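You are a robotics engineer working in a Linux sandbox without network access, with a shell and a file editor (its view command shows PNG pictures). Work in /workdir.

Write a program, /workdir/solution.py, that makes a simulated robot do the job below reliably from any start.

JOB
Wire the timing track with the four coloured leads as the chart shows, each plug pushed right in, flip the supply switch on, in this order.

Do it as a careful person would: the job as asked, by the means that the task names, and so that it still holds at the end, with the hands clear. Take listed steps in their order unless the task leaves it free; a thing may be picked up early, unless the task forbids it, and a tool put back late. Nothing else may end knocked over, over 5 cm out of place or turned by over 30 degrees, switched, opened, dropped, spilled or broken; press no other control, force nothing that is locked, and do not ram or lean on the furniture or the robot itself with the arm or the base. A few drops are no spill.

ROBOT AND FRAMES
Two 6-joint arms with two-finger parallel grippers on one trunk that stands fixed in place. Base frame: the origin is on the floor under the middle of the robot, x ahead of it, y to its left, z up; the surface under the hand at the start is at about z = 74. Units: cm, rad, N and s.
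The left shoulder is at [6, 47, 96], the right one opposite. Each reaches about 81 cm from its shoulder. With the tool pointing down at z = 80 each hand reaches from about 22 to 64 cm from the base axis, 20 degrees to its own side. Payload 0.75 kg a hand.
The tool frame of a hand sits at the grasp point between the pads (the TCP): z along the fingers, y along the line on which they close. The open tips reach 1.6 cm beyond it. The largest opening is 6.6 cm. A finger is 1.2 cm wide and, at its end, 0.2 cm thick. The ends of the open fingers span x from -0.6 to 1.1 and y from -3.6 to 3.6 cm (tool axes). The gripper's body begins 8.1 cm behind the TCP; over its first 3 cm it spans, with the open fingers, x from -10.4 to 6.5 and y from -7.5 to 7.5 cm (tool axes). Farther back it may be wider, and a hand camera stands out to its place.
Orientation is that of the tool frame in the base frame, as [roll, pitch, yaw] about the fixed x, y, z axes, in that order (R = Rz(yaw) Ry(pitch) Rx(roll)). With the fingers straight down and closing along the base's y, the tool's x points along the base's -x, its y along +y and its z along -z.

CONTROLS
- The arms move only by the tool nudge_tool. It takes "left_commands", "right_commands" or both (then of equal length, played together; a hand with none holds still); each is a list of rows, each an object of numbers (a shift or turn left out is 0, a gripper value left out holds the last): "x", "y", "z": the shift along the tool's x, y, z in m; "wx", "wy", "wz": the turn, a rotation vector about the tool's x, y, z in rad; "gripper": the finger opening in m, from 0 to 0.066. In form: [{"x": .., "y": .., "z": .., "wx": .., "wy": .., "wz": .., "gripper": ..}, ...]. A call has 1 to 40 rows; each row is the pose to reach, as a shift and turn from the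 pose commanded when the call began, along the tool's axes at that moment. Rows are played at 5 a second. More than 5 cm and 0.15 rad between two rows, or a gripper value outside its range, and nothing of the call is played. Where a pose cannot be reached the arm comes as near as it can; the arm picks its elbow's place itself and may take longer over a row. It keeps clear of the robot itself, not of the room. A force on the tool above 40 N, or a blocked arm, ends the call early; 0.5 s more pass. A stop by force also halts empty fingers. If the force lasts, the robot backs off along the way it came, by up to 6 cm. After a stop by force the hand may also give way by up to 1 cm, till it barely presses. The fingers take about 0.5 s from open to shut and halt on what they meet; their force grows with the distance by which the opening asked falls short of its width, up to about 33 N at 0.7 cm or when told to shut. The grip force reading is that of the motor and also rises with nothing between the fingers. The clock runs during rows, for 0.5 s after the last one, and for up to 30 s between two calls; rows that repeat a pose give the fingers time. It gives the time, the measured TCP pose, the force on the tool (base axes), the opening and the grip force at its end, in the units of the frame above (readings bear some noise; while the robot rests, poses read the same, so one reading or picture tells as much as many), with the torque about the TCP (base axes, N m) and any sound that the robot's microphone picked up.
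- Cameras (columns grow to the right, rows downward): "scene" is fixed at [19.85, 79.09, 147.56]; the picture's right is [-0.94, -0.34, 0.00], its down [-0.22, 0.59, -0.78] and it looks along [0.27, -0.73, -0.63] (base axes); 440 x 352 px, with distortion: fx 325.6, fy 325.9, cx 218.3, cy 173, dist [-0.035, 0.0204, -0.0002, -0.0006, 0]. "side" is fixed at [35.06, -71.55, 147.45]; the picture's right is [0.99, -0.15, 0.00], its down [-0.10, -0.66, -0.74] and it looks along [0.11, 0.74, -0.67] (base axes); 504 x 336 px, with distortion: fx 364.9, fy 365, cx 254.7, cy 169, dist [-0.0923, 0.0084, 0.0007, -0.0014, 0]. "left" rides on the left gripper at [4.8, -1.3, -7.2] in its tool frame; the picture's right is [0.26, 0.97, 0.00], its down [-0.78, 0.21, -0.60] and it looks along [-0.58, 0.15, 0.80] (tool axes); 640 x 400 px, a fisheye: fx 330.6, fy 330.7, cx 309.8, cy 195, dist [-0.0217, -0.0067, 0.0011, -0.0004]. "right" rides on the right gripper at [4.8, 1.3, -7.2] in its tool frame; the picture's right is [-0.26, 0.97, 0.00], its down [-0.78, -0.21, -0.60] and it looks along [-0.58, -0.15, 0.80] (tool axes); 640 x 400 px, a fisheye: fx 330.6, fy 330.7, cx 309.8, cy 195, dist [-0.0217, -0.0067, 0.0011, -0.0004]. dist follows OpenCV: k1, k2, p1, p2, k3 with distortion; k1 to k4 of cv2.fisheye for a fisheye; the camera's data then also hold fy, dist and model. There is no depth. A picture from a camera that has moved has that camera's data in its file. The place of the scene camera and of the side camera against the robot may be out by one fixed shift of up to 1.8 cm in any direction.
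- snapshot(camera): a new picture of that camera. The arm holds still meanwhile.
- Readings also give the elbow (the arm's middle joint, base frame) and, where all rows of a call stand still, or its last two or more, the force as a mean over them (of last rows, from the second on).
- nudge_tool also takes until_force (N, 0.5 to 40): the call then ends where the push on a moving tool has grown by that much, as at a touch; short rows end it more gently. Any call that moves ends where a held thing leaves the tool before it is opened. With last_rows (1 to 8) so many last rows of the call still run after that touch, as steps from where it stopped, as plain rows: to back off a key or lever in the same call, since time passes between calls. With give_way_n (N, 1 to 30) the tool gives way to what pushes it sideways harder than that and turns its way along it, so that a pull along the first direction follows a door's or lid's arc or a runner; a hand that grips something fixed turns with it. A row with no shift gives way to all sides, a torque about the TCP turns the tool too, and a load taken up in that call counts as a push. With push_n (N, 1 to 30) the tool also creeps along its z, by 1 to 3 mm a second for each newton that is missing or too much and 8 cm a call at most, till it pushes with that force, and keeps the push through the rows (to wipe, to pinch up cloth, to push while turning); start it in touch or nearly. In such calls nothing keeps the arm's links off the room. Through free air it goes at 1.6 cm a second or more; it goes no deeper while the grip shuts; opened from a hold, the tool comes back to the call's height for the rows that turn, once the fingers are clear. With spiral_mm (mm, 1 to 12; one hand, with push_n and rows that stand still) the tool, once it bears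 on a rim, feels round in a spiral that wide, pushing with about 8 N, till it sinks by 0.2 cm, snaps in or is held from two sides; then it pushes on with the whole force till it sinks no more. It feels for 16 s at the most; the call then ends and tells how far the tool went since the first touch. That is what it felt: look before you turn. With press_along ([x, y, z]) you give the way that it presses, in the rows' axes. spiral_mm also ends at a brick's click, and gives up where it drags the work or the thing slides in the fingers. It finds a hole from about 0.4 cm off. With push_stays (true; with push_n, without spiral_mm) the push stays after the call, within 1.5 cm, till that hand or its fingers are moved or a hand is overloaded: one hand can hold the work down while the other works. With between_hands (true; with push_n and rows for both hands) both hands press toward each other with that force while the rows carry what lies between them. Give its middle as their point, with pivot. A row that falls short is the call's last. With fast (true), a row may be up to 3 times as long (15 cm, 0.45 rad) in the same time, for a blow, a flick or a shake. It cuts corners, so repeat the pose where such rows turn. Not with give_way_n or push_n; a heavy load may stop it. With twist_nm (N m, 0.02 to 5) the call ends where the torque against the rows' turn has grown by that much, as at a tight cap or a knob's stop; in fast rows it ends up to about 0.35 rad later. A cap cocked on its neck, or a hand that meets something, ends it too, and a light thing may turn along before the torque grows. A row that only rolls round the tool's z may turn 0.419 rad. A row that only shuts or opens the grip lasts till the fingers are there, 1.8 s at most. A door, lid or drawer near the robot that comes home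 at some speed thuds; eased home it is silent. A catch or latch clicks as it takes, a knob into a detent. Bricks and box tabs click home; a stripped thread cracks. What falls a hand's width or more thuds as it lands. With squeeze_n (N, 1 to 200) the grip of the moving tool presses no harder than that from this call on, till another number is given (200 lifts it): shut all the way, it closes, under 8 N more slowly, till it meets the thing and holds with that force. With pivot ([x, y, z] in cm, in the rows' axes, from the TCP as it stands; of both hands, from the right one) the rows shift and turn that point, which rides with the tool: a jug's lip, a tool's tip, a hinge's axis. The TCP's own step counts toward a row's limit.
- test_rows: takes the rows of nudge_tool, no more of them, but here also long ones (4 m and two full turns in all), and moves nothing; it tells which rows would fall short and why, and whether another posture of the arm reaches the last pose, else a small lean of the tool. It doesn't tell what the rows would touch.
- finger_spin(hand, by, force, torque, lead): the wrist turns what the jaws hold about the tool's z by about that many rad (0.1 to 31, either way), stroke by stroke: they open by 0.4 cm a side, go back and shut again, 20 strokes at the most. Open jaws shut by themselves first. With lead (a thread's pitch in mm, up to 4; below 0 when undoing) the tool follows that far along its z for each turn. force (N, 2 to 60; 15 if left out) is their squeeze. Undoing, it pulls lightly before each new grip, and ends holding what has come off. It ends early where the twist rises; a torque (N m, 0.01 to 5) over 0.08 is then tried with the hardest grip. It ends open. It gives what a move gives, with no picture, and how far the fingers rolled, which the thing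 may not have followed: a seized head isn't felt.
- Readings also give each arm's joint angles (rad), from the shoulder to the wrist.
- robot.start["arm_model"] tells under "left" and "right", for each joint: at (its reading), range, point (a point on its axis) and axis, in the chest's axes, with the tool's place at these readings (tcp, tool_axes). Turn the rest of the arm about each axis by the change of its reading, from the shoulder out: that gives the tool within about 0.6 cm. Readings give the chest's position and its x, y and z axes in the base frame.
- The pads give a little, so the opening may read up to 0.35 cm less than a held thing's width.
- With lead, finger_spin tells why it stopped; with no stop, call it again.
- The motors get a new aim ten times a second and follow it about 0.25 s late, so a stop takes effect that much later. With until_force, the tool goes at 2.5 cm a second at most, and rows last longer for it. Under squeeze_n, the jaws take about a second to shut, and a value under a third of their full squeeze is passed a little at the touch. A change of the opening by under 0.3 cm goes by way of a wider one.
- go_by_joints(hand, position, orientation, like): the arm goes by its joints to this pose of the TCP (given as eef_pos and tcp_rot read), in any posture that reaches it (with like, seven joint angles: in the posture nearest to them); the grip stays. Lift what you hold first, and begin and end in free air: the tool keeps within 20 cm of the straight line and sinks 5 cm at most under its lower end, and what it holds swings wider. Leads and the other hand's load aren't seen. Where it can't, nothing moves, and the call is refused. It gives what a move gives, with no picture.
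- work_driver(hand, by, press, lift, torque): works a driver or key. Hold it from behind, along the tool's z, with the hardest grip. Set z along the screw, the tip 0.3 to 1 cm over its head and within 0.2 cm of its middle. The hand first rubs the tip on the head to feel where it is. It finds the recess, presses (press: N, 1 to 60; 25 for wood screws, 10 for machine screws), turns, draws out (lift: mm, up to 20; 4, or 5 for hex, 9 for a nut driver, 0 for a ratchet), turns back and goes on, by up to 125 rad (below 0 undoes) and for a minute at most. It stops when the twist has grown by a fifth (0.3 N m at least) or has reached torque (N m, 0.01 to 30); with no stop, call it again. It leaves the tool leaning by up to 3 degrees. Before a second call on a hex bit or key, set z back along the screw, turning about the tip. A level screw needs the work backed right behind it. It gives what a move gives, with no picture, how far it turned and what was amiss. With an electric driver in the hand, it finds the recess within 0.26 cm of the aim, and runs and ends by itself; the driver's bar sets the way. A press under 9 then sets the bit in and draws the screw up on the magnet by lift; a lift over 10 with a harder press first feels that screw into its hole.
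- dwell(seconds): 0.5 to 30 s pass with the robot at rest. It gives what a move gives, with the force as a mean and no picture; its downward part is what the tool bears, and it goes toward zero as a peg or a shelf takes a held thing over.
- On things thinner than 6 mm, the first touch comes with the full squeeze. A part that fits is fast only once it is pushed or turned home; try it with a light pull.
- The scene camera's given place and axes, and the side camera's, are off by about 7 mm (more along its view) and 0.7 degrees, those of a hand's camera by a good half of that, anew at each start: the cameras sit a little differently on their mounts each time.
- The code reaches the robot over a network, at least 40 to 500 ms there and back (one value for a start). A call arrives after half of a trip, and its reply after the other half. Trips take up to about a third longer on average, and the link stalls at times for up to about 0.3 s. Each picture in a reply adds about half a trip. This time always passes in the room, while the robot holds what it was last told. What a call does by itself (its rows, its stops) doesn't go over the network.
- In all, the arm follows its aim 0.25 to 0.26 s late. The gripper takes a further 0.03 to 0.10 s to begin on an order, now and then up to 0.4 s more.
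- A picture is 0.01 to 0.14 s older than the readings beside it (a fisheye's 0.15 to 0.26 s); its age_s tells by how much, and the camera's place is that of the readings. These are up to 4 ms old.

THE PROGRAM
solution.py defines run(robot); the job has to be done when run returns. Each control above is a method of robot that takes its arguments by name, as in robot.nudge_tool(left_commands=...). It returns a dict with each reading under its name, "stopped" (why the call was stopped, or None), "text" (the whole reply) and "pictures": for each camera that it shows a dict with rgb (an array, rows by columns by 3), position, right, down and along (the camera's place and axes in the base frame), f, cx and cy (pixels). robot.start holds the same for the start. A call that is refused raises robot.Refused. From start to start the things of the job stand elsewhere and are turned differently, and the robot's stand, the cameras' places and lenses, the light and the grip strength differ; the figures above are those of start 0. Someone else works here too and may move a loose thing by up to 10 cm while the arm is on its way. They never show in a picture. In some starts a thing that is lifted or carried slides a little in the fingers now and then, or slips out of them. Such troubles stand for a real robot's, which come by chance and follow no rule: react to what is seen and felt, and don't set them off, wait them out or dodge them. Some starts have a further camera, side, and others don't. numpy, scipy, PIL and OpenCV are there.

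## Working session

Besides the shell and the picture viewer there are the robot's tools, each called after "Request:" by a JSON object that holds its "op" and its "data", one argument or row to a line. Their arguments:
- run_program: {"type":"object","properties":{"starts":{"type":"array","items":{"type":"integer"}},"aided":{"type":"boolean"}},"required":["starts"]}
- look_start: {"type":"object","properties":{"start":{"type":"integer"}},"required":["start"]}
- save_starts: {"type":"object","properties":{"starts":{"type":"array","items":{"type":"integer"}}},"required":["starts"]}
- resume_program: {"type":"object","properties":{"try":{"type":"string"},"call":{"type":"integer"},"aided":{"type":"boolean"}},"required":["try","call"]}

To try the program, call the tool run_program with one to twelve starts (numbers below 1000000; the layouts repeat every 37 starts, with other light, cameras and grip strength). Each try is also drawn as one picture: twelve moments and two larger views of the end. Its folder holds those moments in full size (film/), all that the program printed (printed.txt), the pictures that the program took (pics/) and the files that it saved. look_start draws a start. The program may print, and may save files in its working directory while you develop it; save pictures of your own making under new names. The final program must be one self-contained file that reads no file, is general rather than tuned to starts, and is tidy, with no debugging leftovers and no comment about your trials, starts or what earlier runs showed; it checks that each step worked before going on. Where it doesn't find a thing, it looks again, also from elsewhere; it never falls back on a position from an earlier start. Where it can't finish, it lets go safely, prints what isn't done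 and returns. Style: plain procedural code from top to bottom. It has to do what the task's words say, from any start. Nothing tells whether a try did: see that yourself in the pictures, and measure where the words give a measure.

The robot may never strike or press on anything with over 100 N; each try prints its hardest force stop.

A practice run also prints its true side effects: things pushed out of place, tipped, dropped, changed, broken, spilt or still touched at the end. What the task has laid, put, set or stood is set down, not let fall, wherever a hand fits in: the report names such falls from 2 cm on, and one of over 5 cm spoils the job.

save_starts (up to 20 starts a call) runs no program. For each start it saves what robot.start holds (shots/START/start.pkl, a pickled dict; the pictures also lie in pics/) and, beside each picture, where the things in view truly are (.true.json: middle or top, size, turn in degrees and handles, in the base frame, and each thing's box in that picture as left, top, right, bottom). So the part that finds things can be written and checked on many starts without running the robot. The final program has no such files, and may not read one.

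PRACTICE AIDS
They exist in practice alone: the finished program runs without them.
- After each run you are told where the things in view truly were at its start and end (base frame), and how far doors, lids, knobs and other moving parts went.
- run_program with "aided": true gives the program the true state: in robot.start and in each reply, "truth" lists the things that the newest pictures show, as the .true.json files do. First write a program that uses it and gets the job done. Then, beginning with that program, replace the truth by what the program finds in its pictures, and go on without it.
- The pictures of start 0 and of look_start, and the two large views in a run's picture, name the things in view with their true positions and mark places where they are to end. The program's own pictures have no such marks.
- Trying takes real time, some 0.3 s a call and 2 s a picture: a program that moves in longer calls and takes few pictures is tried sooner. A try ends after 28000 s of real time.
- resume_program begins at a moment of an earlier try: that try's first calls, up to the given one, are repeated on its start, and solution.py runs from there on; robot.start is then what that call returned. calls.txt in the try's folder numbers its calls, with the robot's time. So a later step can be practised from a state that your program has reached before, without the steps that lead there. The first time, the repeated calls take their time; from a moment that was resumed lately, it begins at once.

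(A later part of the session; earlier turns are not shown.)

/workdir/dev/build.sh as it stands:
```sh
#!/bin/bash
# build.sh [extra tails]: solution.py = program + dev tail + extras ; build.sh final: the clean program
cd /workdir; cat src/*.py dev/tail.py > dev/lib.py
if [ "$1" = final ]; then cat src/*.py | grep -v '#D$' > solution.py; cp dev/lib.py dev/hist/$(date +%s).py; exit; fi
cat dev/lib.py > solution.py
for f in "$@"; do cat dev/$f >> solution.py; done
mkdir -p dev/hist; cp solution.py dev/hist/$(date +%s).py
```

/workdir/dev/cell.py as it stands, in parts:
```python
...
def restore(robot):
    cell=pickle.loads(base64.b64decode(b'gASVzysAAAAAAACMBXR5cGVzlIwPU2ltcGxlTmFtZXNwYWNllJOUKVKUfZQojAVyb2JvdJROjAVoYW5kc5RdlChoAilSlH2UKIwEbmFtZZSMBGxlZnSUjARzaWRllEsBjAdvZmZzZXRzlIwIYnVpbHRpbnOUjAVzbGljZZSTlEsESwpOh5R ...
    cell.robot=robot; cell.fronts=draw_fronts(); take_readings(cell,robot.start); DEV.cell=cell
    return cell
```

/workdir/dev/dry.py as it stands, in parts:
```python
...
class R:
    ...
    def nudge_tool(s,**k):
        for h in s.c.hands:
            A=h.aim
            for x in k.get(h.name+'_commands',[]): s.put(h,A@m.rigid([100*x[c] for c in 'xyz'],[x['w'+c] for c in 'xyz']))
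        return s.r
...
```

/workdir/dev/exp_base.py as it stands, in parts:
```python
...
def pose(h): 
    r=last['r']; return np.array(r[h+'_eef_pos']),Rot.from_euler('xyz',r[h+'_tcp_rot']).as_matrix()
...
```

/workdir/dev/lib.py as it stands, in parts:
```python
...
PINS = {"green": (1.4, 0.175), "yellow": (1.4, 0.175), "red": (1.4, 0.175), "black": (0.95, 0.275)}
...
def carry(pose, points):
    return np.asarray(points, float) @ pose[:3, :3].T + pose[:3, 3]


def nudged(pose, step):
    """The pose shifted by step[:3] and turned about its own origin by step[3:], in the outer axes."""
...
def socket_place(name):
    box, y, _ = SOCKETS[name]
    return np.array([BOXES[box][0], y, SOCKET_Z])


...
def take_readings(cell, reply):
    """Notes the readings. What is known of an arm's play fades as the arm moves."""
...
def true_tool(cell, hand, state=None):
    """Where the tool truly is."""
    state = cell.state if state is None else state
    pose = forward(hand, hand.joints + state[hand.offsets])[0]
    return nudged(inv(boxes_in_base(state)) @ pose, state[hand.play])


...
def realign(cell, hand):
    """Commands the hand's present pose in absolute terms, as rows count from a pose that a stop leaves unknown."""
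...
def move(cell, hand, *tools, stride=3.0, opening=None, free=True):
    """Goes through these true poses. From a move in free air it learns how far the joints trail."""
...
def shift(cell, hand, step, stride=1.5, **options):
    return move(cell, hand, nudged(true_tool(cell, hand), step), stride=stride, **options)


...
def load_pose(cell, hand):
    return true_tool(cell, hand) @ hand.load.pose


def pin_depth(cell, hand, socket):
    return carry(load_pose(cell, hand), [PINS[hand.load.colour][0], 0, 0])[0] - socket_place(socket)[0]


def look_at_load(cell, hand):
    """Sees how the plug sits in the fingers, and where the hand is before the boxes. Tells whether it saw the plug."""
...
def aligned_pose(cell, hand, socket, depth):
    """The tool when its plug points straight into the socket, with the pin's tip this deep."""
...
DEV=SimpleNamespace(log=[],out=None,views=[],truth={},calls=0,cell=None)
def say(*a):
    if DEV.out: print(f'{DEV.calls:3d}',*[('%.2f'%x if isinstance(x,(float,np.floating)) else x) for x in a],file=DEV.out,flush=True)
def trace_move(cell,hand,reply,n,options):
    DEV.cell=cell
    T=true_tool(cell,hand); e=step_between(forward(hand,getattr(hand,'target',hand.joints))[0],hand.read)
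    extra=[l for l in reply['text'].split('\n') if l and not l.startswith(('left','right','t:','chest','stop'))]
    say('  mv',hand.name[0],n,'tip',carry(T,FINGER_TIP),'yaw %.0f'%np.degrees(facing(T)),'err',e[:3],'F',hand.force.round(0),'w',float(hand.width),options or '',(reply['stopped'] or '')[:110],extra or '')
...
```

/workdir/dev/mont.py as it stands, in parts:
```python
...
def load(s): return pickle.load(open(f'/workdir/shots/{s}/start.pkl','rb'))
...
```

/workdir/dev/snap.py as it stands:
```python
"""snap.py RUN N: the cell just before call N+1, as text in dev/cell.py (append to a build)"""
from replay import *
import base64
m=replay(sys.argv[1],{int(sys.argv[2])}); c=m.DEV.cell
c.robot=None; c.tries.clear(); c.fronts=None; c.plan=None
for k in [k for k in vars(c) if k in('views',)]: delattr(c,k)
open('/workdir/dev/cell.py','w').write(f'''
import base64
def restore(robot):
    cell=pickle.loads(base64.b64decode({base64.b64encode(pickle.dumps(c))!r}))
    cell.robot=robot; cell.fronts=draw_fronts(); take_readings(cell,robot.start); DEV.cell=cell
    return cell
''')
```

Request:
{"op": "resume_program", "data": {
  "try": "011_start42",
  "call": 158
}}

```text
start 42: the program ran to its end; ended at 299 s after 24 calls; force stops 0; side effects: red lead a is still touched; picture: runs/012_start42/film.png
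truly, at the start (base frame, cm): yellow lead middle [21.9, -5.8, 74.2]; yellow plug middle [24.1, 18.9, 74.6], turned -15.0 degrees; yellow plug middle [21.2, -30.7, 74.6], turned -7.0 degrees; black lead middle [27.5, 6.3, 74.2]; black plug middle [27.4, 31.0, 74.6], turned 0.0 degrees; black plug middle [25.9, -18.3, 74.6], turned -12.0 degrees; red lead middle [36.1, -1.8, 74.2]; red plug middle [36.2, 23.4, 74.6], turned 0.0 degrees; red plug middle [35.9, -27.1, 74.6], turned 0.0 degrees; green lead middle [42.7, 2.0, 74.2]; green plug middle [42.0, 27.2, 74.6], turned 2.0 degrees; green plug middle [43.5, -23.3, 74.6], turned 2.0 degrees; supply switch middle [54.1, -13.0, 81.5], turned to -12.0 degrees (shut -12.0, open 12.0)
truly, at the end (base frame, cm): yellow lead middle [21.9, -5.8, 74.2]; yellow plug middle [24.1, 18.9, 74.6], turned -15.0 degrees; yellow plug middle [21.2, -30.7, 74.6], turned -7.0 degrees; black lead middle [27.5, 6.3, 74.2]; black plug middle [27.4, 31.0, 74.6], turned 0.0 degrees; black plug middle [25.9, -18.3, 74.6], turned -12.0 degrees; red lead middle [39.3, -9.2, 75.9]; red plug middle [44.8, 9.7, 78.0], turned -120.0 degrees; red plug middle [50.2, -27.5, 78.0], turned 90.0 degrees; green lead middle [37.0, 27.1, 75.8]; green plug middle [50.2, 38.0, 78.0], turned -90.0 degrees; green plug middle [48.7, 15.2, 78.0], turned -88.0 degrees; supply switch middle [54.1, -13.0, 81.5], turned to -12.0 degrees (shut -12.0, open 12.0); playmat middle [53.5, -43.3, 76.0], its own corners [[46.8, -34.4, 74.5], [45.1, -51.7, 74.5], [57.9, -49.3, 74.5], [58.8, -34.4, 74.5]], 27% lying open; mat tray middle [53.5, -43.5, 75.7], turned -90.0 degrees; wiring chart middle [83.0, 9.3, 87.3], turned -94.0 degrees
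truly, parts that move: supply switch turns from -12 (shut) to 12 (open) degrees: -12 at the start, -12 to -12 on the way, -12 at the end
```

```bash
cd /workdir; sed -E "s/ +/ /g; s/\{'push.*\}//" runs/012_start42/trace.txt | cut -c1-330
```

```text
 1 mv l 2 tip [-4.29 23.23 3.74] yaw -1 err [-0.02 -0.14 0.1 ] F [ 0. -2. 3.] w 1.08 
 2 loc 7 ['2'] [ 0.04 -0.02 0.01] [-0. -0. -0.]
 2 load [ 1.3 0.03 -1.85] ypr [ 0.5 21.1 0.2] 0.90 at [-2.48 23.22 4.11] ypr [-0.3 0. -0.4]
 3 mv l 7 tip [-3.41 23.34 3.59] yaw -0 err [-0.03 -0.04 -0.05] F [-8. 8. 2.] w 1.08 
 3 TIP [-0.23 -0.05 -0.05]
 4 mv l 3 tip [-1.66 23.35 3.66] yaw -1 err [ 1.8 -0.05 0.02] F [ 2. -3. 3.] w 1.09  stopped in row 3 (left hand): it sank and bears again, or is held from two sides; the commanded pose is now th ['the left tool went since the first touch: [1.34, 0.08, 0.08]', 'heard: snap']
 4 241.80 stopped in row 3 (left hand): it sank and bears again, or is held from two sides; the commanded pose is now the measured one
 4 TIP [ 1.53 -0.05 -0.14]
 5 mv l 0 tip [-1.67 23.35 3.66] yaw -1 err [ 1.79 -0.05 0.02] F [-2. 0. -2.] w 1.09 BY JOINTS 
 5 TIP [ 1.52 -0.05 -0.15]
 6 mv l 12 tip [-5.55 23.3 3.78] yaw -1 err [ 0.13 -0.06 0.12] F [ 9. -10. -5.] w 1.08 ['heard: pop']
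 6 TIP [-2.36 -0.1 -0.02]
 7 mv l 4 tip [-4.31 23.29 3.66] yaw -1 err [-0.03 -0.1 0.02] F [-7. 8. 2.] w 1.08 
 8 loc 4 [] [-0.01 0.04 -0.01] [-0. 0. 0.]
 8 load [ 1.28 0.02 -1.77] ypr [ 0.5 20.5 1. ] 0.89 at [-2.59 23.32 4.08] ypr [-0.1 -0.7 1.8]
 9 mv l 8 tip [-3.36 23.62 3.57] yaw -1 err [-0.03 -0.04 -0.01] F [-8. 8. 2.] w 1.08 
 9 TIP [-0.23 0.21 -0. ]
 10 mv l 3 tip [-1.7 23.41 3.58] yaw -2 err [ 1.66 -0.26 -0.01] F [ 2. -4. 2.] w 1.09  stopped in row 3 (left hand): it sank and bears again, or is held from two sides; the commanded pose is now th ['the left tool went since the first touch: [0.62, -0.04, 0.03]', 'heard: snap']
 10 253.40 stopped in row 3 (left hand): it sank and bears again, or is held from two sides; the commanded pose is now the measured one
 10 TIP [ 1.44 -0.03 -0.08]
 11 mv l 0 tip [-1.71 23.41 3.58] yaw -2 err [ 1.65 -0.26 -0.01] F [-1. 1. -1.] w 1.09 BY JOINTS 
 11 TIP [ 1.43 -0.02 -0.08]
 12 mv l 11 tip [-5.58 23.39 3.69] yaw -2 err [ 0.05 -0.01 0.11] F [ 8. -9. -5.] w 1.08 ['heard: pop']
 12 TIP [-2.44 -0.04 0.04]
 13 mv l 4 tip [-4.23 23.38 3.67] yaw -1 err [-0. -0.02 0.09] F [-8. 8. 3.] w 1.08 
 14 loc 5 [] [ 0.01 -0. -0. ] [-0. -0. -0.]
 14 load [ 1.28 0.01 -1.76] ypr [ 0.6 20.6 0.9] 0.90 at [-2.5 23.38 4.09] ypr [0.3 0.1 2.2]
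 15 mv l 7 tip [-3.4 23.5 3.35] yaw -1 err [-0.07 0.08 0.02] F [-8. 8. 2.] w 1.08 
 15 TIP [-0.27 0.07 -0.22]
 16 mv l 3 tip [-2.67 22.93 4.13] yaw -5 err [ 0.76 -0.48 0.78] F [ 1. -2. 0.] w 1.09  stopped in row 3 (left hand): it sank and bears again, or is held from two sides; the commanded pose is now th ['the left tool went since the first touch: [0.5, -0.34, 0.93]']
 16 274.50 stopped in row 3 (left hand): it sank and bears again, or is held from two sides; the commanded pose is now the measured one
 16 TIP [ 0.47 -0.71 0.34]
 17 mv l 0 tip [-2.68 22.93 4.13] yaw -5 err [ 0.75 -0.48 0.78] F [-0. 0. -2.] w 1.09 BY JOINTS 
 17 TIP [ 0.46 -0.71 0.34]
 18 mv l 9 tip [-5.64 22.97 4.2 ] yaw -6 err [0. 0.04 0.06] F [ 8. -10. -4.] w 1.09 
 18 TIP [-2.5 -0.67 0.41]
 19 mv l 4 tip [-4.36 23.59 3.44] yaw -2 err [-0.13 0.15 -0.14] F [-6. 7. 3.] w 1.09 
 20 loc 4 [] [-0. -0.01 -0.01] [-0. 0. 0.]
 20 load [ 0.9 -0.03 -2.17] ypr [-1.2 35. -1.1] 0.79 at [-2.85 23.53 3.33] ypr [-1.1 14.7 2.6]
 21 mv l 8 tip [-3.18 23.11 3.9 ] yaw -1 err [-0.09 -0.1 -0.01] F [-7. 8. 2.] w 1.09 
 21 TIP [-0.29 -0.3 0.18]
 22 mv l 3 tip [-2.65 22.75 3.53] yaw -7 err [ 0.45 -0.39 -0.43] F [ 1. -2. -1.] w 1.08  stopped in row 3 (left hand): the arm was blocked; the commanded pose is now the measured one ['the left tool went since the first touch: [0.14, -0.1, -0.12]']
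 22 296.10 stopped in row 3 (left hand): the arm was blocked; the commanded pose is now the measured one
 22 TIP [ 0.23 -1. -0.28]
 23 mv l 0 tip [-2.71 22.82 3.48] yaw -7 err [ 0.39 -0.33 -0.48] F [-1. 2. -2.] w 1.08 BY JOINTS 
 23 TIP [ 0.17 -0.93 -0.34]
 24 mv l 8 tip [-5.26 22.75 3.71] yaw -7 err [ 0.11 -0.06 0.23] F [ 8. -8. -5.] w 1.08 
 24 TIP [-2.38 -1. -0.08]
 24 END real 89 cpu 2 sim 299.00
 24 state [ 50.42 -12.99 74.21 0. ] [-0.5 -0.2 -0.2 1.6 -0.7 2.4] [-1.7 -0.7 0.2 5.1 -1.1 -0.1] [ 4.28 -1.58 -7.11] [ 5.49 1.72 -7.29]
```

```bash
cd /workdir; cat > dev/x3.py <<'E'
def raw(cell,hand,n=3,**kw):
    t=DEV.t
    r=cell.robot.nudge_tool(**{hand.name+'_commands':[{}]*n},**kw); take_readings(cell,r); trace_move(cell,hand,r,n,''); return r
def main(robot):
    cell=restore(robot); hand=[h for h in cell.hands if h.load][0]; socket='2' if hand.name=='left' else 'DC OUT'
    length=PINS[hand.load.colour][0]; DEV.t=0
    tip=lambda s: say('TIP',s,carry(load_pose(cell, hand), [length, 0, 0]) - socket_place(socket))
    for off in ([0,0,0],[0,0,0],[0,0,-.1],[0,.1,0],[0,-.1,0],[0,0,.1],[0,.2,0],[0,0,-.2],[0,-.2,0],[0,0,.2],[0,-.4,0],[0,0,0]):
        move(cell,hand,aligned_pose(cell,hand,socket,-1.1),stride=.6); look_at_load(cell,hand)
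        move(cell, hand, *(nudged(aligned_pose(cell, hand, socket, d), off) for d in (-.7,-0.2)), stride=0.2, free=False); tip('before')
        ax=(true_tool(cell,hand)[:3,:3].T@[1,0,0]).tolist()
        r=raw(cell,hand,3,push_n=4,press_along=ax); tip(4)
        for F in (15,22):
            if pin_depth(cell, hand, socket)>.3 and 'snap' not in r['text']: r=raw(cell,hand,3,push_n=F,press_along=ax); tip(F)
        realign(cell,hand)
        shift(cell, hand, [-pin_depth(cell, hand, socket) - (2.5 if pin_depth(cell, hand, socket)>.3 else 1.1), 0, 0], 0.4, free=False)
E
dev/build.sh cell.py x3.py
```

```text
(no output)
```

Request:
{"op": "resume_program", "data": {
  "try": "011_start42",
  "call": 158
}}

```text
start 42: the program ran to its end; ended at 273 s after 32 calls; force stops 3, the hardest at 40 N; side effects: red lead a is still touched; picture: runs/013_start42/film.png
truly, at the start (base frame, cm): yellow lead middle [21.9, -5.8, 74.2]; yellow plug middle [24.1, 18.9, 74.6], turned -15.0 degrees; yellow plug middle [21.2, -30.7, 74.6], turned -7.0 degrees; black lead middle [27.5, 6.3, 74.2]; black plug middle [27.4, 31.0, 74.6], turned 0.0 degrees; black plug middle [25.9, -18.3, 74.6], turned -12.0 degrees; red lead middle [36.1, -1.8, 74.2]; red plug middle [36.2, 23.4, 74.6], turned 0.0 degrees; red plug middle [35.9, -27.1, 74.6], turned 0.0 degrees; green lead middle [42.7, 2.0, 74.2]; green plug middle [42.0, 27.2, 74.6], turned 2.0 degrees; green plug middle [43.5, -23.3, 74.6], turned 2.0 degrees; supply switch middle [54.1, -13.0, 81.5], turned to -12.0 degrees (shut -12.0, open 12.0)
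truly, at the end (base frame, cm): yellow lead middle [21.9, -5.8, 74.2]; yellow plug middle [24.1, 18.9, 74.6], turned -15.0 degrees; yellow plug middle [21.2, -30.7, 74.6], turned -7.0 degrees; black lead middle [27.5, 6.3, 74.2]; black plug middle [27.4, 31.0, 74.6], turned 0.0 degrees; black plug middle [25.9, -18.3, 74.6], turned -12.0 degrees; red lead middle [39.8, -9.0, 75.5]; red plug middle [46.1, 10.3, 77.9], turned -62.0 degrees; red plug middle [50.2, -27.5, 78.0], turned 90.0 degrees; green lead middle [37.0, 27.1, 75.8]; green plug middle [50.2, 38.0, 78.0], turned -90.0 degrees; green plug middle [48.7, 15.2, 78.0], turned -88.0 degrees; supply switch middle [54.1, -13.0, 81.5], turned to -12.0 degrees (shut -12.0, open 12.0); playmat middle [53.5, -43.3, 76.0], its own corners [[46.8, -34.4, 74.5], [45.1, -51.7, 74.5], [57.9, -49.3, 74.5], [58.8, -34.4, 74.5]], 27% lying open; mat tray middle [53.5, -43.5, 75.7], turned -90.0 degrees; wiring chart middle [83.0, 9.3, 87.3], turned -94.0 degrees
truly, parts that move: supply switch turns from -12 (shut) to 12 (open) degrees: -12 at the start, -12 to -12 on the way, -12 at the end
 socket, d), off) for d in (-.7,-0.2)), stride=0.2, free=False); tip('before')
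    ~~~~^^^^^^^^^^^^^^^^^^^^^^^^^^^^^^^^^^^^^^^^^^^^^^^^^^^^^^^^^^^^^^^^^^^^^^^^^^^^^^^^^^^^^^^^^^^^^^^^^^^^^^^^^^^^^
  File "solution.py", line 1562, in <genexpr>
    move(cell, hand, *(nudged(aligned_pose(cell, hand, socket, d), off) for d in (-.7,-0.2)), stride=0.2, free=False); tip('before')
                              ~~~~~~~~~~~~^^^^^^^^^^^^^^^^^^^^^^^
  File "solution.py", line 1266, in aligned_pose
    raise GiveUp("the plug sits badly in the fingers")
<run_path>.GiveUp: the plug sits badly in the fingers
```

```bash
cd /workdir; grep -E "TIP|load|mv . 3 |END|Error" runs/013_start42/trace.txt | sed -E "s/ +/ /g; s/tip.*yaw/yaw/; s/err[^F]*F/F/; s/ at .*//" | cut -c1-200
```

```text
 2 load [ 1.3 0.03 -1.85] ypr [ 0.4 21.2 1.1] 0.90
 3 TIP before [-0.24 -0.09 -0.08]
 4 mv l 3 yaw -1 F [-10. 9. 4.] w 1.05 
 4 TIP 4 [ 0.23 -0.13 -0.09]
 8 load [ 1.29 0.02 -1.84] ypr [ 0.4 21.3 0.5] 0.90
 9 TIP before [-0.27 -0.01 -0.06]
 10 mv l 3 yaw -0 F [-11. 9. 4.] w 1.05 
 10 TIP 4 [ 0.44 -0.02 -0.04]
 11 mv l 3 yaw -0 F [-20. 16. 8.] w 1.06 
 11 TIP 15 [ 1.08 -0.08 -0.15]
 12 mv l 3 yaw -0 F [ 3. -3. 3.] w 1.11 stopped in row 3 (left hand): the force on the tool passed its limit
 12 TIP 22 [ 1.17 -0.11 -0.58]
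 16 load [ 1.29 0.01 -1.67] ypr [-0.1 17.6 0.4] 0.89
 17 TIP before [-0.26 0.03 -0.18]
 18 mv l 3 yaw -0 F [-10. 8. 4.] w 1.10 
 18 TIP 4 [ 0.4 -0.02 -0.1 ]
 19 mv l 3 yaw -0 F [-21. 16. 8.] w 1.10 
 19 TIP 15 [ 1.04 -0.11 -0.24]
 20 mv l 3 yaw -0 F [ 5. -6. 3.] w 1.11 stopped in row 3 (left hand): the force on the tool passed its limit
 20 TIP 22 [ 1.13 -0.09 -0.64]
 24 load [ 1.23 0.01 -1.45] ypr [ 0.1 14.2 1.7] 0.91
 25 TIP before [-0.23 0.07 -0.08]
 26 mv l 3 yaw -1 F [-12. 10. 3.] w 1.10 
 26 TIP 4 [ 0.46 -0.02 -0.1 ]
 27 mv l 3 yaw -1 F [-21. 17. 8.] w 1.10 
 27 TIP 15 [ 1.07 -0.07 -0.2 ]
 28 mv l 3 yaw -1 F [ 6. -6. 2.] w 1.11 stopped in row 3 (left hand): the force on the tool passed its limit
 28 TIP 22 [ 1.17 -0.07 -0.58]
 32 load [ 1.13 0.02 -1.24] ypr [0.4 7.1 3.3] 0.84
 32 END real 51 cpu 2 sim 272.80
```

```bash
cd /workdir; cat > dev/x3.py <<'E'
def raw(cell,hand,n=3,**kw):
    r=cell.robot.nudge_tool(**{hand.name+'_commands':[{}]*n},**kw); take_readings(cell,r); trace_move(cell,hand,r,n,'t %.1f'%r['t']); return r
def main(robot):
    cell=restore(robot); hand=[h for h in cell.hands if h.load][0]; socket='2' if hand.name=='left' else 'DC OUT'
    length=PINS[hand.load.colour][0]; k=0
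    tip=lambda s: say('TIP',s,carry(load_pose(cell, hand), [length, 0, 0]) - socket_place(socket))
    modes=[dict(push_n=15,spiral_mm=1),dict(push_n=15,spiral_mm=2),dict(push_n=15,give_way_n=1),dict(push_n=12,spiral_mm=1)]
    for i in range(10):
        move(cell,hand,aligned_pose(cell,hand,socket,-1.1),stride=.6); look_at_load(cell,hand)
        move(cell, hand, *(nudged(aligned_pose(cell, hand, socket, d), [0,.03,0]) for d in (-.7,-0.2)), stride=0.2, free=False); tip('before')
        ax=(true_tool(cell,hand)[:3,:3].T@[1,0,0]).tolist()
        r=raw(cell,hand,3,push_n=4,press_along=ax); tip(4)
        if pin_depth(cell, hand, socket)>.3:
            try: r=raw(cell,hand,3,press_along=ax,**modes[k%4]); tip(modes[k%4])
            except robot.Refused: pass
            k+=1
        realign(cell,hand)
        shift(cell, hand, [-pin_depth(cell, hand, socket) - (2.5 if pin_depth(cell, hand, socket)>.3 else 1.1), 0, 0], 0.4, free=False)
E
dev/build.sh cell.py x3.py
```

```text
(no output)
```

Request:
{"op": "resume_program", "data": {
  "try": "011_start42",
  "call": 158
}}

```text
start 42: the program ran to its end; ended at 323 s after 65 calls; force stops 0; side effects: red lead a is still touched; picture: runs/014_start42/film.png
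truly, at the start (base frame, cm): yellow lead middle [21.9, -5.8, 74.2]; yellow plug middle [24.1, 18.9, 74.6], turned -15.0 degrees; yellow plug middle [21.2, -30.7, 74.6], turned -7.0 degrees; black lead middle [27.5, 6.3, 74.2]; black plug middle [27.4, 31.0, 74.6], turned 0.0 degrees; black plug middle [25.9, -18.3, 74.6], turned -12.0 degrees; red lead middle [36.1, -1.8, 74.2]; red plug middle [36.2, 23.4, 74.6], turned 0.0 degrees; red plug middle [35.9, -27.1, 74.6], turned 0.0 degrees; green lead middle [42.7, 2.0, 74.2]; green plug middle [42.0, 27.2, 74.6], turned 2.0 degrees; green plug middle [43.5, -23.3, 74.6], turned 2.0 degrees; supply switch middle [54.1, -13.0, 81.5], turned to -12.0 degrees (shut -12.0, open 12.0)
truly, at the end (base frame, cm): yellow lead middle [21.9, -5.8, 74.2]; yellow plug middle [24.1, 18.9, 74.6], turned -15.0 degrees; yellow plug middle [21.2, -30.7, 74.6], turned -7.0 degrees; black lead middle [27.5, 6.3, 74.2]; black plug middle [27.4, 31.0, 74.6], turned 0.0 degrees; black plug middle [25.9, -18.3, 74.6], turned -12.0 degrees; red lead middle [39.5, -9.0, 75.7]; red plug middle [44.8, 10.5, 77.9], turned -91.0 degrees; red plug middle [50.2, -27.5, 78.0], turned 90.0 degrees; green lead middle [37.0, 27.1, 75.8]; green plug middle [50.2, 38.0, 78.0], turned -90.0 degrees; green plug middle [48.7, 15.2, 78.0], turned -88.0 degrees; supply switch middle [54.1, -13.0, 81.5], turned to -12.0 degrees (shut -12.0, open 12.0); playmat middle [53.5, -43.3, 76.0], its own corners [[46.8, -34.4, 74.5], [45.1, -51.7, 74.5], [57.9, -49.3, 74.5], [58.8, -34.4, 74.5]], 27% lying open; mat tray middle [53.5, -43.5, 75.7], turned -90.0 degrees; wiring chart middle [83.0, 9.3, 87.3], turned -94.0 degrees
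truly, parts that move: supply switch turns from -12 (shut) to 12 (open) degrees: -12 at the start, -12 to -12 on the way, -12 at the end
```

```bash
cd /workdir; grep -E "TIP|load|mv . 3 |END|Error|REFU" runs/014_start42/trace.txt | sed -E "s/ +/ /g; s/tip.*yaw/yaw/; s/err[^F]*F/F/; s/ at .*//; s/stopped in row . .left hand.//; s/; the commanded pose[^[]*//; s/the left tool went since the first touch//" | cut -c1-200
```

```text
 2 load [ 1.3 0.03 -1.85] ypr [ 0.4 21.2 1.1] 0.90
 3 TIP before [-0.23 -0.02 0. ]
 4 mv l 3 yaw -0 F [-10. 10. 3.] w 1.05 t 236.6 
 4 TIP 4 [ 0.44 -0.02 -0.05]
 5 mv l 3 yaw -1 F [ 2. -2. 3.] w 1.06 t 241.2 : it sank and bears again, or is held from two sides[': [0.63, -0.02, 0.01]', 'heard: snap']
 5 TIP {'push_n': 15, 'spiral_mm': 1} [ 1.51 -0.03 -0.11]
 9 load [ 1.3 0.02 -1.82] ypr [ 0.1 20.8 1.4] 0.90
 10 TIP before [-0.26 -0.04 -0.04]
 11 mv l 3 yaw -0 F [-12. 11. 4.] w 1.05 t 249.8 
 11 TIP 4 [ 0.24 -0.1 -0.09]
 15 load [ 1.29 0.02 -1.81] ypr [ 0.4 21. 1.4] 0.90
 16 TIP before [-0.31 0.16 -0.02]
 17 mv l 3 yaw -1 F [-10. 10. 3.] w 1.05 t 256.4 
 17 TIP 4 [ 0.37 0.02 -0.07]
 18 mv l 3 yaw -1 F [ 1. -3. 3.] w 1.06 t 259.9 : it sank and bears again, or is held from two sides[': [0.63, -0.03, 0.02]', 'heard: snap']
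 18 TIP {'push_n': 15, 'spiral_mm': 2} [ 1.46 -0.06 -0.13]
 22 load [ 1.29 0.01 -1.8 ] ypr [ 0.2 20.8 1.6] 0.89
 23 TIP before [-0.26 -0.04 0.01]
 24 mv l 3 yaw -1 F [-13. 11. 5.] w 1.05 t 268.3 
 24 TIP 4 [ 0.17 -0.09 -0.11]
 28 load [ 1.3 0.02 -1.8 ] ypr [ 0.2 20.3 0. ] 0.90
 29 TIP before [-0.21 -0. -0.07]
 30 mv l 3 yaw -1 F [-12. 10. 5.] w 1.05 t 274.9 
 30 TIP 4 [ 0.48 0. -0.05]
 31 mv l 3 yaw -1 F [-19. 16. 8.] w 1.06 t 276.1 
 31 TIP {'push_n': 15, 'give_way_n': 1} [ 1.07 -0.07 -0.16]
 35 load [ 1.33 0.03 -1.75] ypr [ 0.4 18.5 0.3] 0.89
 36 TIP before [-0.3 0.03 0.02]
 37 mv l 3 yaw -1 F [-13. 12. 3.] w 1.05 t 284.3 
 37 TIP 4 [ 0.05 -0.21 -0.21]
 41 load [ 1.32 0.03 -1.75] ypr [ 0.7 18.7 1.1] 0.89
 42 TIP before [-0.16 0.06 -0.09]
 43 mv l 3 yaw -2 F [-13. 11. 4.] w 1.05 t 290.9 
 43 TIP 4 [ 0.27 0. -0.11]
 47 load [ 1.33 0.03 -1.75] ypr [ 0.3 18.3 -0. ] 0.87
 48 TIP before [-0.25 0.05 -0.06]
 49 mv l 3 yaw -1 F [-11. 12. 3.] w 1.05 t 297.5 
 49 TIP 4 [ 0.27 -0.02 -0.12]
 53 load [ 1.32 0.03 -1.74] ypr [ 0.4 18.4 0.7] 0.89
 54 TIP before [-0.26 0.07 -0.06]
 55 mv l 3 yaw -2 F [-10. 10. 4.] w 1.05 t 304.2 
 55 TIP 4 [ 0.41 0.03 -0.04]
 56 mv l 3 yaw -2 F [ 3. -3. 2.] w 1.06 t 307.9 : it sank and bears again, or is held from two sides[': [0.61, -0.01, 0.02]', 'heard: snap']
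 56 TIP {'push_n': 12, 'spiral_mm': 1} [ 1.49 -0.02 -0.08]
 60 load [ 1.3 0.02 -1.72] ypr [ 0.6 19.1 2.5] 0.89
 61 TIP before [-0.24 0.04 -0.09]
 62 mv l 3 yaw -2 F [-11. 10. 3.] w 1.05 t 316.3 
 62 TIP 4 [ 0.41 0.04 -0.07]
 63 mv l 3 yaw -3 F [ 3. -4. 1.] w 1.06 t 319.8 : it sank and bears again, or is held from two sides[': [0.62, -0.03, 0.04]', 'heard: snap']
 63 TIP {'push_n': 15, 'spiral_mm': 1} [ 1.45 -0.03 -0.12]
 65 END real 182 cpu 3 sim 323.40
```

```bash
cd /workdir; cat > dev/x3.py <<'E'
def raw(cell,hand,n=3,**kw):
    r=cell.robot.nudge_tool(**{hand.name+'_commands':[{}]*n},**kw); take_readings(cell,r); trace_move(cell,hand,r,n,'t %.1f'%r['t']); return r
def main(robot):
    cell=restore(robot); hand=[h for h in cell.hands if h.load][0]; socket='2' if hand.name=='left' else 'DC OUT'
    length=PINS[hand.load.colour][0]; k=0
    tip=lambda s: say('TIP',s,carry(load_pose(cell, hand), [length, 0, 0]) - socket_place(socket))
    for off in ([0,0,0],[0,0,0],[0,0,-.1],[0,.1,0],[0,-.1,0],[0,0,.1],[0,.2,0],[0,0,-.2],[0,-.2,0],[0,0,.2],[0,-.4,0],[0,0,0]):
        move(cell,hand,aligned_pose(cell,hand,socket,-1.1),stride=.6); look_at_load(cell,hand)
        move(cell, hand, *(nudged(aligned_pose(cell, hand, socket, d), off) for d in (-.7,-0.2)), stride=0.2, free=False); tip('before')
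        ax=(true_tool(cell,hand)[:3,:3].T@[1,0,0]).tolist()
        r=raw(cell,hand,3,press_along=ax,push_n=12,spiral_mm=2); tip('after')
        realign(cell,hand)
        shift(cell, hand, [-pin_depth(cell, hand, socket) - (2.5 if pin_depth(cell, hand, socket)>.3 else 1.1), 0, 0], 0.4, free=False)
E
dev/build.sh cell.py x3.py
cat > dev/sp <<'E'
#!/bin/bash
grep -E "TIP|load|first touch|mv . 3 .* t [0-9]|END|Error|REFU" /workdir/runs/$1/trace.txt | sed -E "s/ +/ /g; s/tip.*yaw/yaw/; s/err[^F]*F/F/; s/ at .*//; s/stopped in row . .[a-z]* hand.//; s/; the commanded pose[^[]*//; s/the [a-z]* tool went since the first touch//; s/it sank and bears again, or is held from two sides/SANK/" | cut -c1-200
E
chmod +x dev/sp
```

```text
(no output)
```

Request:
{"op": "resume_program", "data": {
  "try": "011_start42",
  "call": 158
}}

```text
start 42: the program ran to its end; ended at 300 s after 32 calls; force stops 1, the hardest at 40 N; side effects: red lead a is still touched; picture: runs/015_start42/film.png
truly, at the start (base frame, cm): yellow lead middle [21.9, -5.8, 74.2]; yellow plug middle [24.1, 18.9, 74.6], turned -15.0 degrees; yellow plug middle [21.2, -30.7, 74.6], turned -7.0 degrees; black lead middle [27.5, 6.3, 74.2]; black plug middle [27.4, 31.0, 74.6], turned 0.0 degrees; black plug middle [25.9, -18.3, 74.6], turned -12.0 degrees; red lead middle [36.1, -1.8, 74.2]; red plug middle [36.2, 23.4, 74.6], turned 0.0 degrees; red plug middle [35.9, -27.1, 74.6], turned 0.0 degrees; green lead middle [42.7, 2.0, 74.2]; green plug middle [42.0, 27.2, 74.6], turned 2.0 degrees; green plug middle [43.5, -23.3, 74.6], turned 2.0 degrees; supply switch middle [54.1, -13.0, 81.5], turned to -12.0 degrees (shut -12.0, open 12.0)
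truly, at the end (base frame, cm): yellow lead middle [21.9, -5.8, 74.2]; yellow plug middle [24.1, 18.9, 74.6], turned -15.0 degrees; yellow plug middle [21.2, -30.7, 74.6], turned -7.0 degrees; black lead middle [27.5, 6.3, 74.2]; black plug middle [27.4, 31.0, 74.6], turned 0.0 degrees; black plug middle [25.9, -18.3, 74.6], turned -12.0 degrees; red lead middle [39.9, -9.0, 75.5]; red plug middle [46.1, 10.4, 78.1], turned -54.0 degrees; red plug middle [50.2, -27.5, 78.0], turned 90.0 degrees; green lead middle [37.0, 27.1, 75.8]; green plug middle [50.2, 38.0, 78.0], turned -90.0 degrees; green plug middle [48.7, 15.2, 78.0], turned -88.0 degrees; supply switch middle [54.1, -13.0, 81.5], turned to -12.0 degrees (shut -12.0, open 12.0); playmat middle [53.5, -43.3, 76.0], its own corners [[46.8, -34.4, 74.5], [45.1, -51.7, 74.5], [57.9, -49.3, 74.5], [58.8, -34.4, 74.5]], 27% lying open; mat tray middle [53.5, -43.5, 75.7], turned -90.0 degrees; wiring chart middle [83.0, 9.3, 87.3], turned -94.0 degrees
truly, parts that move: supply switch turns from -12 (shut) to 12 (open) degrees: -12 at the start, -12 to -12 on the way, -12 at the end
 socket, d), off) for d in (-.7,-0.2)), stride=0.2, free=False); tip('before')
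    ~~~~^^^^^^^^^^^^^^^^^^^^^^^^^^^^^^^^^^^^^^^^^^^^^^^^^^^^^^^^^^^^^^^^^^^^^^^^^^^^^^^^^^^^^^^^^^^^^^^^^^^^^^^^^^^^^
  File "solution.py", line 1561, in <genexpr>
    move(cell, hand, *(nudged(aligned_pose(cell, hand, socket, d), off) for d in (-.7,-0.2)), stride=0.2, free=False); tip('before')
                              ~~~~~~~~~~~~^^^^^^^^^^^^^^^^^^^^^^^
  File "solution.py", line 1266, in aligned_pose
    raise GiveUp("the plug sits badly in the fingers")
<run_path>.GiveUp: the plug sits badly in the fingers
```

```bash
cd /workdir; dev/sp 015_start42; python3 dev/snap.py 011_start63 202; dev/build.sh cell.py x3.py
```

```text
 2 load [ 1.29 0.03 -1.85] ypr [ 0.4 21.3 0.8] 0.90
 3 TIP before [-0.26 -0.07 0. ]
 4 mv l 3 yaw -1 F [ 6. -6. 2.] w 1.06 t 241.3 : SANK[': [1.26, 0.08, -0.05]', 'heard: snap']
 4 TIP after [ 1.49 -0.05 -0.21]
 8 load [ 1.29 0.01 -1.8 ] ypr [ 0.1 20.6 1.3] 0.93
 9 TIP before [-0.32 0.01 -0.01]
 10 mv l 3 yaw -1 F [ 1. -1. 3.] w 1.06 t 254.3 : SANK[': [0.64, -0.03, 0.01]', 'heard: snap']
 10 TIP after [ 1.45 -0.03 -0.15]
 14 load [ 1.28 0.01 -1.75] ypr [ 0.5 20.2 2.3] 0.90
 15 TIP before [-0.26 0.08 -0.18]
 16 mv l 3 yaw -2 F [ 6. -5. 2.] w 1.06 t 267.7 : SANK[': [0.81, 0.03, -0.4]']
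 16 TIP after [ 0.92 -0.02 -0.74]
 20 load [ 1.28 0.01 -1.39] ypr [ 0.3 10.9 3. ] 0.88
 21 TIP before [-0.24 0.18 -0.17]
 22 mv l 3 yaw -2 F [ 2. -2. 2.] w 1.06 t 280.0 : SANK[': [0.65, -0.02, 0.03]', 'heard: snap']
 22 TIP after [ 1.42 -0.06 -0.14]
 26 load [ 1.28 0. -1.41] ypr [ 0.1 11.2 3.2] 0.95
 27 TIP before [-0.25 -0.1 -0.08]
 28 mv l 3 yaw -2 F [ 2. -2. 1.] w 1.06 t 295.0 : the force on the tool passed its limit
 28 TIP after [ 0.36 -0.13 -0.66]
 32 load [ 1.2 0.03 -1.08] ypr [0.7 0.4 1.7] 0.84
 32 END real 159 cpu 2 sim 299.60
```

Request:
{"op": "resume_program", "data": {
  "try": "011_start63",
  "call": 202
}}

```text
start 63: the program ran to its end; ended at 501 s after 72 calls; force stops 3, the hardest at 40 N; side effects: black lead b is still touched; picture: runs/016_start63/film.png
truly, at the start (base frame, cm): yellow lead middle [30.2, 10.1, 74.2]; yellow plug middle [30.3, 35.3, 74.6], turned 0.0 degrees; yellow plug middle [30.1, -15.2, 74.6], turned 0.0 degrees; black lead middle [41.8, 1.1, 74.2]; black plug middle [41.9, 26.1, 74.6], turned 0.0 degrees; black plug middle [41.6, -24.0, 74.6], turned 0.0 degrees; red lead middle [47.9, 4.4, 74.2]; red plug middle [49.3, 27.6, 74.6], turned -33.0 degrees; red plug middle [48.5, -19.6, 74.6], turned -15.0 degrees; green lead middle [52.5, 20.5, 74.3]; green plug middle [55.7, 45.3, 74.6], turned -10.0 degrees; green plug middle [46.3, -3.4, 74.6], turned -20.0 degrees; supply switch middle [59.1, -8.0, 81.5], turned to -12.0 degrees (shut -12.0, open 12.0)
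truly, at the end (base frame, cm): yellow lead middle [30.2, 10.1, 74.2]; yellow plug middle [30.3, 35.3, 74.6], turned 0.0 degrees; yellow plug middle [30.1, -15.2, 74.6], turned 0.0 degrees; black lead middle [37.8, 4.3, 75.0]; black plug middle [41.3, 26.5, 74.7], turned -7.0 degrees; black plug middle [50.0, -8.0, 78.0], turned 90.0 degrees; red lead middle [46.2, -3.9, 75.7]; red plug middle [53.6, 15.4, 78.0], turned -90.0 degrees; red plug middle [55.2, -22.5, 78.0], turned 91.0 degrees; green lead middle [45.7, 28.3, 76.1]; green plug middle [55.2, 43.0, 78.0], turned 93.0 degrees; green plug middle [53.7, 20.2, 78.1], turned -92.0 degrees; supply switch middle [59.1, -8.0, 81.5], turned to -12.0 degrees (shut -12.0, open 12.0); playmat middle [58.5, -38.3, 76.0], its own corners [[51.8, -29.4, 74.5], [50.2, -46.7, 74.5], [62.9, -44.3, 74.5], [63.9, -29.4, 74.5]], 27% lying open; mat tray middle [58.5, -38.5, 75.7], turned -90.0 degrees; wiring chart middle [88.0, 7.9, 87.3], turned -93.0 degrees
truly, parts that move: supply switch turns from -12 (shut) to 12 (open) degrees: -12 at the start, -12 to -12 on the way, -12 at the end
```

```bash
cd /workdir; dev/sp 016_start63
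```

```text
 2 load [ 1.38 -0.05 -1.91] ypr [-1.1 20.8 -1.7] 0.76
 3 TIP before [-0.35 0. -0.11]
 4 mv r 3 yaw 2 F [-8. -7. 1.] w 1.09 t 349.2 : SANK[': [0.6, 0.0, 0.06]', 'heard: snap']
 4 TIP after [ 1.21 0.02 -0.14]
 8 load [ 1.38 -0.03 -1.9 ] ypr [-0.3 20.8 -1.7] 0.79
 9 TIP before [-0.31 0.01 -0.09]
 10 mv r 3 yaw 2 F [-6. -8. 0.] w 1.08 t 361.6 : SANK[': [0.57, 0.0, 0.05]', 'heard: snap']
 10 TIP after [ 1.16 0.02 -0.18]
 14 load [ 1.38 -0.03 -1.92] ypr [-0.2 21.2 -1.3] 0.81
 15 TIP before [-0.32 0.01 -0.18]
 16 mv r 3 yaw 2 F [ -8. -11. -1.] w 1.09 t 374.1 : SANK[': [0.58, 0.01, 0.06]', 'heard: snap']
 16 TIP after [ 1.18 0.01 -0.15]
 20 load [ 1.39 -0.02 -1.89] ypr [-0.1 20.5 -0.2] 0.79
 21 TIP before [-0.33 0.14 -0.1 ]
 22 mv r 3 yaw 2 F [-12. -13. -0.] w 1.08 t 386.5 : the force on the tool passed its limit
 22 TIP after [ 1.17 0.03 -0.14]
 26 load [ 1.39 -0.02 -1.9 ] ypr [-0.1 20.6 -0.7] 0.76
 27 TIP before [-0.21 -0.11 -0.03]
 28 mv r 3 yaw 3 F [-12. -12. 0.] w 1.09 t 399.2 : SANK[': [0.56, 0.02, 0.04]', 'heard: snap']
 28 TIP after [ 1.19 0.02 -0.16]
 32 load [ 1.39 -0.02 -1.88] ypr [-0.1 20.5 -0.3] 0.76
 33 TIP before [-0.3 0.03 0.13]
 34 mv r 3 yaw 3 F [-14. -16. -0.] w 1.09 t 411.3 : the force on the tool passed its limit
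 34 TIP after [ 1.14 0.03 -0.07]
 38 load [ 1.37 -0.03 -1.91] ypr [-0.2 21.6 0.1] 0.76
 39 TIP before [-0.25 0.18 -0.02]
 40 mv r 3 yaw 4 F [-13. -13. 2.] w 1.09 t 423.5 : the force on the tool passed its limit
 40 TIP after [ 0.23 0.3 -0.31]
 44 load [ 1.4 -0.05 -1.88] ypr [-0.9 19.9 0.4] 0.82
 45 TIP before [-0.28 0.11 -0.17]
 46 mv r 3 yaw 5 F [-14. -15. -0.] w 1.09 t 434.6 : SANK[': [0.53, 0.01, 0.06]', 'heard: snap']
 46 TIP after [ 1.19 0.05 -0.14]
 50 load [ 1.39 -0.03 -1.86] ypr [-0.3 20.1 -0.1] 0.79
 51 TIP before [-0.28 -0.18 0.03]
 52 mv r 3 yaw 5 F [-13. -13. -1.] w 1.09 t 447.1 : SANK[': [0.55, 0.04, 0.06]', 'heard: snap']
 52 TIP after [ 1.21 0.08 -0.14]
 56 load [ 1.39 -0.02 -1.86] ypr [-0.1 20.1 -0.4] 0.79
 57 TIP before [-0.25 0.02 0.25]
 58 mv r 3 yaw 5 F [-16. -12. 5.] w 1.08 t 465.3 [': [0.47, -0.01, 0.01]', 'heard: snap']
 58 TIP after [ 1.15 0.08 -0.11]
 62 load [ 1.37 -0.02 -1.89] ypr [-0.1 21.1 -0.5] 0.79
 63 TIP before [-0.27 -0.34 -0.06]
 64 mv r 3 yaw 6 F [-12. -15. -1.] w 1.08 t 477.9 : SANK[': [0.53, 0.0, 0.05]', 'heard: snap']
 64 TIP after [ 1.14 0.01 -0.12]
 68 load [ 1.38 -0.02 -1.9 ] ypr [-0.1 21.4 -0.5] 0.78
 69 TIP before [-0.23 0.09 0.04]
 70 mv r 3 yaw 6 F [-17. -12. 3.] w 1.08 t 497.0 [': [0.52, -0.01, 0.02]', 'heard: snap']
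 70 TIP after [ 1.23 0.06 -0.11]
 72 END real 343 cpu 4 sim 501.00
```

```bash
cd /workdir; dev/tr 016_start63 22 24; dev/tr 016_start63 34 36; python3 dev/snap.py 011_start42 158; python3 - <<'E'
s=open('dev/x3.py').read()
s=s.replace("r=raw(cell,hand,3,press_along=ax,push_n=12,spiral_mm=2); tip('after')","""r=raw(cell,hand,3,press_along=ax,push_n=3,spiral_mm=2); tip('after')
        if pin_depth(cell, hand, socket)>.35 and 'snap' not in r['text']: r=raw(cell,hand,3,press_along=ax,push_n=11,spiral_mm=1); tip('home')""")
open('dev/x3.py','w').write(s)
E
dev/build.sh cell.py x3.py
```

```text
 22 mv r 3 tip [-1.67 0.02 3.64] yaw 2 err [1.38 -0.05 -0.03] F [-12. -13. -0.] w 1.08 t 386.5 stopped in row 3 (right hand): the force on the tool passed its limit at 40 N (the readings are
 22 TIP after [1.17 0.03 -0.14]
 23 mv r 0 tip [-1.69 0.02 3.63] yaw 2 err [1.37 -0.05 -0.04] F [8. 9. -2.] w 1.08 BY JOINTS 
 24 mv r 11 tip [-5.23 -0.09 3.5] yaw 2 err [0.11 -0.12 -0.13] F [13. 12. -4.] w 1.08 ['heard: pop']
 34 mv r 3 tip [-1.69 -0.02 3.7] yaw 3 err [1.35 0.03 -0.06] F [-14. -16. -0.] w 1.09 t 411.3 stopped in row 3 (right hand): the force on the tool passed its limit at 40 N (the readings are 
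 34 TIP after [1.14 0.03 -0.07]
 35 mv r 0 tip [-1.7 -0.03 3.7] yaw 3 err [1.34 0.02 -0.06] F [5. 5. -2.] w 1.09 BY JOINTS 
 36 mv r 11 tip [-5.23 -0.22 3.6] yaw 3 err [0.1 -0.19 -0.09] F [13. 15. -5.] w 1.08 ['heard: pop']
```

Request:
{"op": "resume_program", "data": {
  "try": "011_start42",
  "call": 158
}}

```text
start 42: the program ran to its end; ended at 410 s after 60 calls; force stops 5, the hardest at 40 N; side effects: red lead a is still touched; picture: runs/017_start42/film.png
truly, at the start (base frame, cm): yellow lead middle [21.9, -5.8, 74.2]; yellow plug middle [24.1, 18.9, 74.6], turned -15.0 degrees; yellow plug middle [21.2, -30.7, 74.6], turned -7.0 degrees; black lead middle [27.5, 6.3, 74.2]; black plug middle [27.4, 31.0, 74.6], turned 0.0 degrees; black plug middle [25.9, -18.3, 74.6], turned -12.0 degrees; red lead middle [36.1, -1.8, 74.2]; red plug middle [36.2, 23.4, 74.6], turned 0.0 degrees; red plug middle [35.9, -27.1, 74.6], turned 0.0 degrees; green lead middle [42.7, 2.0, 74.2]; green plug middle [42.0, 27.2, 74.6], turned 2.0 degrees; green plug middle [43.5, -23.3, 74.6], turned 2.0 degrees; supply switch middle [54.1, -13.0, 81.5], turned to -12.0 degrees (shut -12.0, open 12.0)
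truly, at the end (base frame, cm): yellow lead middle [21.9, -5.8, 74.2]; yellow plug middle [24.1, 18.9, 74.6], turned -15.0 degrees; yellow plug middle [21.2, -30.7, 74.6], turned -7.0 degrees; black lead middle [27.5, 6.3, 74.2]; black plug middle [27.4, 31.0, 74.6], turned 0.0 degrees; black plug middle [25.9, -18.3, 74.6], turned -12.0 degrees; red lead middle [39.8, -9.3, 75.5]; red plug middle [46.3, 9.7, 77.3], turned -90.0 degrees; red plug middle [50.2, -27.5, 78.0], turned 91.0 degrees; green lead middle [37.0, 27.1, 75.8]; green plug middle [50.2, 38.0, 78.0], turned -90.0 degrees; green plug middle [48.7, 15.2, 78.0], turned -88.0 degrees; supply switch middle [54.1, -13.0, 81.5], turned to -12.0 degrees (shut -12.0, open 12.0); playmat middle [53.5, -43.3, 76.0], its own corners [[46.8, -34.4, 74.5], [45.1, -51.7, 74.5], [57.9, -49.3, 74.5], [58.8, -34.4, 74.5]], 27% lying open; mat tray middle [53.5, -43.5, 75.7], turned -90.0 degrees; wiring chart middle [83.0, 9.3, 87.3], turned -94.0 degrees
truly, parts that move: supply switch turns from -12 (shut) to 12 (open) degrees: -12 at the start, -12 to -12 on the way, -12 at the end
Traceback (most recent call last):
  File "solution.py", line 1541, in run
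    try: (globals().get('main') or inner)(Recorder(robot))
         ~~~~~~~~~~~~~~~~~~~~~~~~~~~~~~~~^^^^^^^^^^^^^^^^^
  File "solution.py", line 1560, in main
    move(cell,hand,aligned_pose(cell,hand,socket,-1.1),stride=.6); look_at_load(cell,hand)
                   ~~~~~~~~~~~~^^^^^^^^^^^^^^^^^^^^^^^
  File "solution.py", line 1266, in aligned_pose
    raise GiveUp("the plug sits badly in the fingers")
<run_path>.GiveUp: the plug sits badly in the fingers
```

```bash
cd /workdir; dev/sp 017_start42
```

```text
 2 load [ 1.29 0.03 -1.85] ypr [ 0.4 21.3 0.8] 0.90
 3 TIP before [-0.26 -0.09 0.02]
 4 mv l 3 yaw -1 F [ 3. -3. 2.] w 1.06 t 244.5 : SANK[': [0.63, 0.12, -0.46]']
 4 TIP after [ 0.84 -0.04 -0.61]
 5 mv l 3 yaw -2 F [ 5. -6. 3.] w 1.06 t 256.5 : the force on the tool passed its limit
 5 TIP home [ 1.79 -0.06 -0.59]
 9 load [ 1.1 0.02 -1.53] ypr [-0.1 16.6 0.4] 0.90
 10 TIP before [-0.23 0.01 -0.11]
 11 mv l 3 yaw -1 F [ 2. -2. 2.] w 1.05 t 267.5 : SANK[': [0.64, 0.02, 0.02]']
 11 TIP after [ 0.91 -0.02 -0.1 ]
 12 mv l 3 yaw -1 F [ 2. -2. 3.] w 1.06 t 270.6 : SANK[': [0.56, 0.01, 0.03]', 'heard: snap']
 12 TIP home [ 1.51 -0.03 -0.14]
 16 load [ 1.09 0.02 -1.49] ypr [ 0.3 15.9 1.6] 0.91
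 17 TIP before [-0.33 -0.03 -0.12]
 18 mv l 3 yaw -2 F [-3. 3. 1.] w 1.06 t 287.1 : SANK[': [0.98, -0.03, 0.01]', 'heard: snap']
 18 TIP after [ 1.48 -0.03 -0.19]
 22 load [ 1.1 0.02 -1.41] ypr [ 0.6 12.8 3.2] 0.94
 23 TIP before [-0.23 0.11 -0.13]
 24 mv l 3 yaw -2 F [ 2. -2. 1.] w 1.06 t 301.4 : SANK[': [0.61, -0.03, -0.04]']
 24 TIP after [ 1.01 -0.01 -0.22]
 25 mv l 3 yaw -2 F [ 1. -1. 2.] w 1.06 t 305.2 : the force on the tool passed its limit
 25 TIP home [ 1.47 -0.05 -0.22]
 29 load [ 1.1 0.01 -1.36] ypr [ 0.2 11.7 3.6] 0.97
 30 TIP before [-0.25 -0.18 0.05]
 31 mv l 3 yaw -4 F [ 1. -1. -0.] w 1.05 t 329.8 : SANK[': [0.84, 0.5, 0.22]']
 31 TIP after [ 0.77 0.08 -0. ]
 32 mv l 3 yaw -4 F [ 7. -8. 3.] w 1.05 t 333.7 : the force on the tool passed its limit
 32 TIP home [ 1.34 -0.04 -0.07]
 36 load [ 1.07 0.01 -1.4 ] ypr [ 0.2 13.3 2.2] 0.93
 37 TIP before [-0.23 -0.14 0.18]
 38 mv l 3 yaw -6 F [-4. 4. 0.] w 1.05 t 354.5 : SANK[': [0.87, 0.31, 0.46]']
 38 TIP after [ 0.89 -0.11 0.35]
 39 mv l 3 yaw -5 F [ 1. -2. 2.] w 1.09 t 358.5 : the force on the tool passed its limit
 39 TIP home [ 1.37 -0.06 -0.18]
 43 load [ 0.95 0.02 -1.36] ypr [ 0.6 12.1 1.9] 0.87
 44 TIP before [-0.14 0.12 0.02]
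 45 mv l 3 yaw -4 F [-12. 12. -2.] w 1.08 t 373.3 : SANK[': [0.9, 0.0, 0.06]', 'heard: snap']
 45 TIP after [ 1.4 -0. -0.11]
 49 load [ 0.94 0.02 -1.35] ypr [ 0.6 12.8 4. ] 0.87
 50 TIP before [-0.28 -0.13 -0.21]
 51 mv l 3 yaw -7 F [ 0. -0. 1.] w 1.08 t 391.5 : SANK[': [0.76, 0.29, 0.34]']
 51 TIP after [ 0.79 0.01 -0. ]
 52 mv l 3 yaw -6 F [ 0. -2. 2.] w 1.08 t 395.5 : the force on the tool passed its limit
 52 TIP home [ 1.31 -0.03 -0.11]
 56 load [ 0.91 0.02 -1.36] ypr [ 0.7 13.1 4. ] 0.87
 57 TIP before [-0.17 -0.33 -0.06]
 58 mv l 3 yaw -6 F [-22. 13. 1.] w 1.07 t 407.9 [': [0.05, -0.23, -0.59]']
 58 TIP after [ 0.12 -0.81 -0.78]
 move(cell,hand,aligned_pose(cell,hand,socket,-1.1),stride=.6); look_at_load(cell,hand)
 60 END real 223 cpu 3 sim 410.10
```

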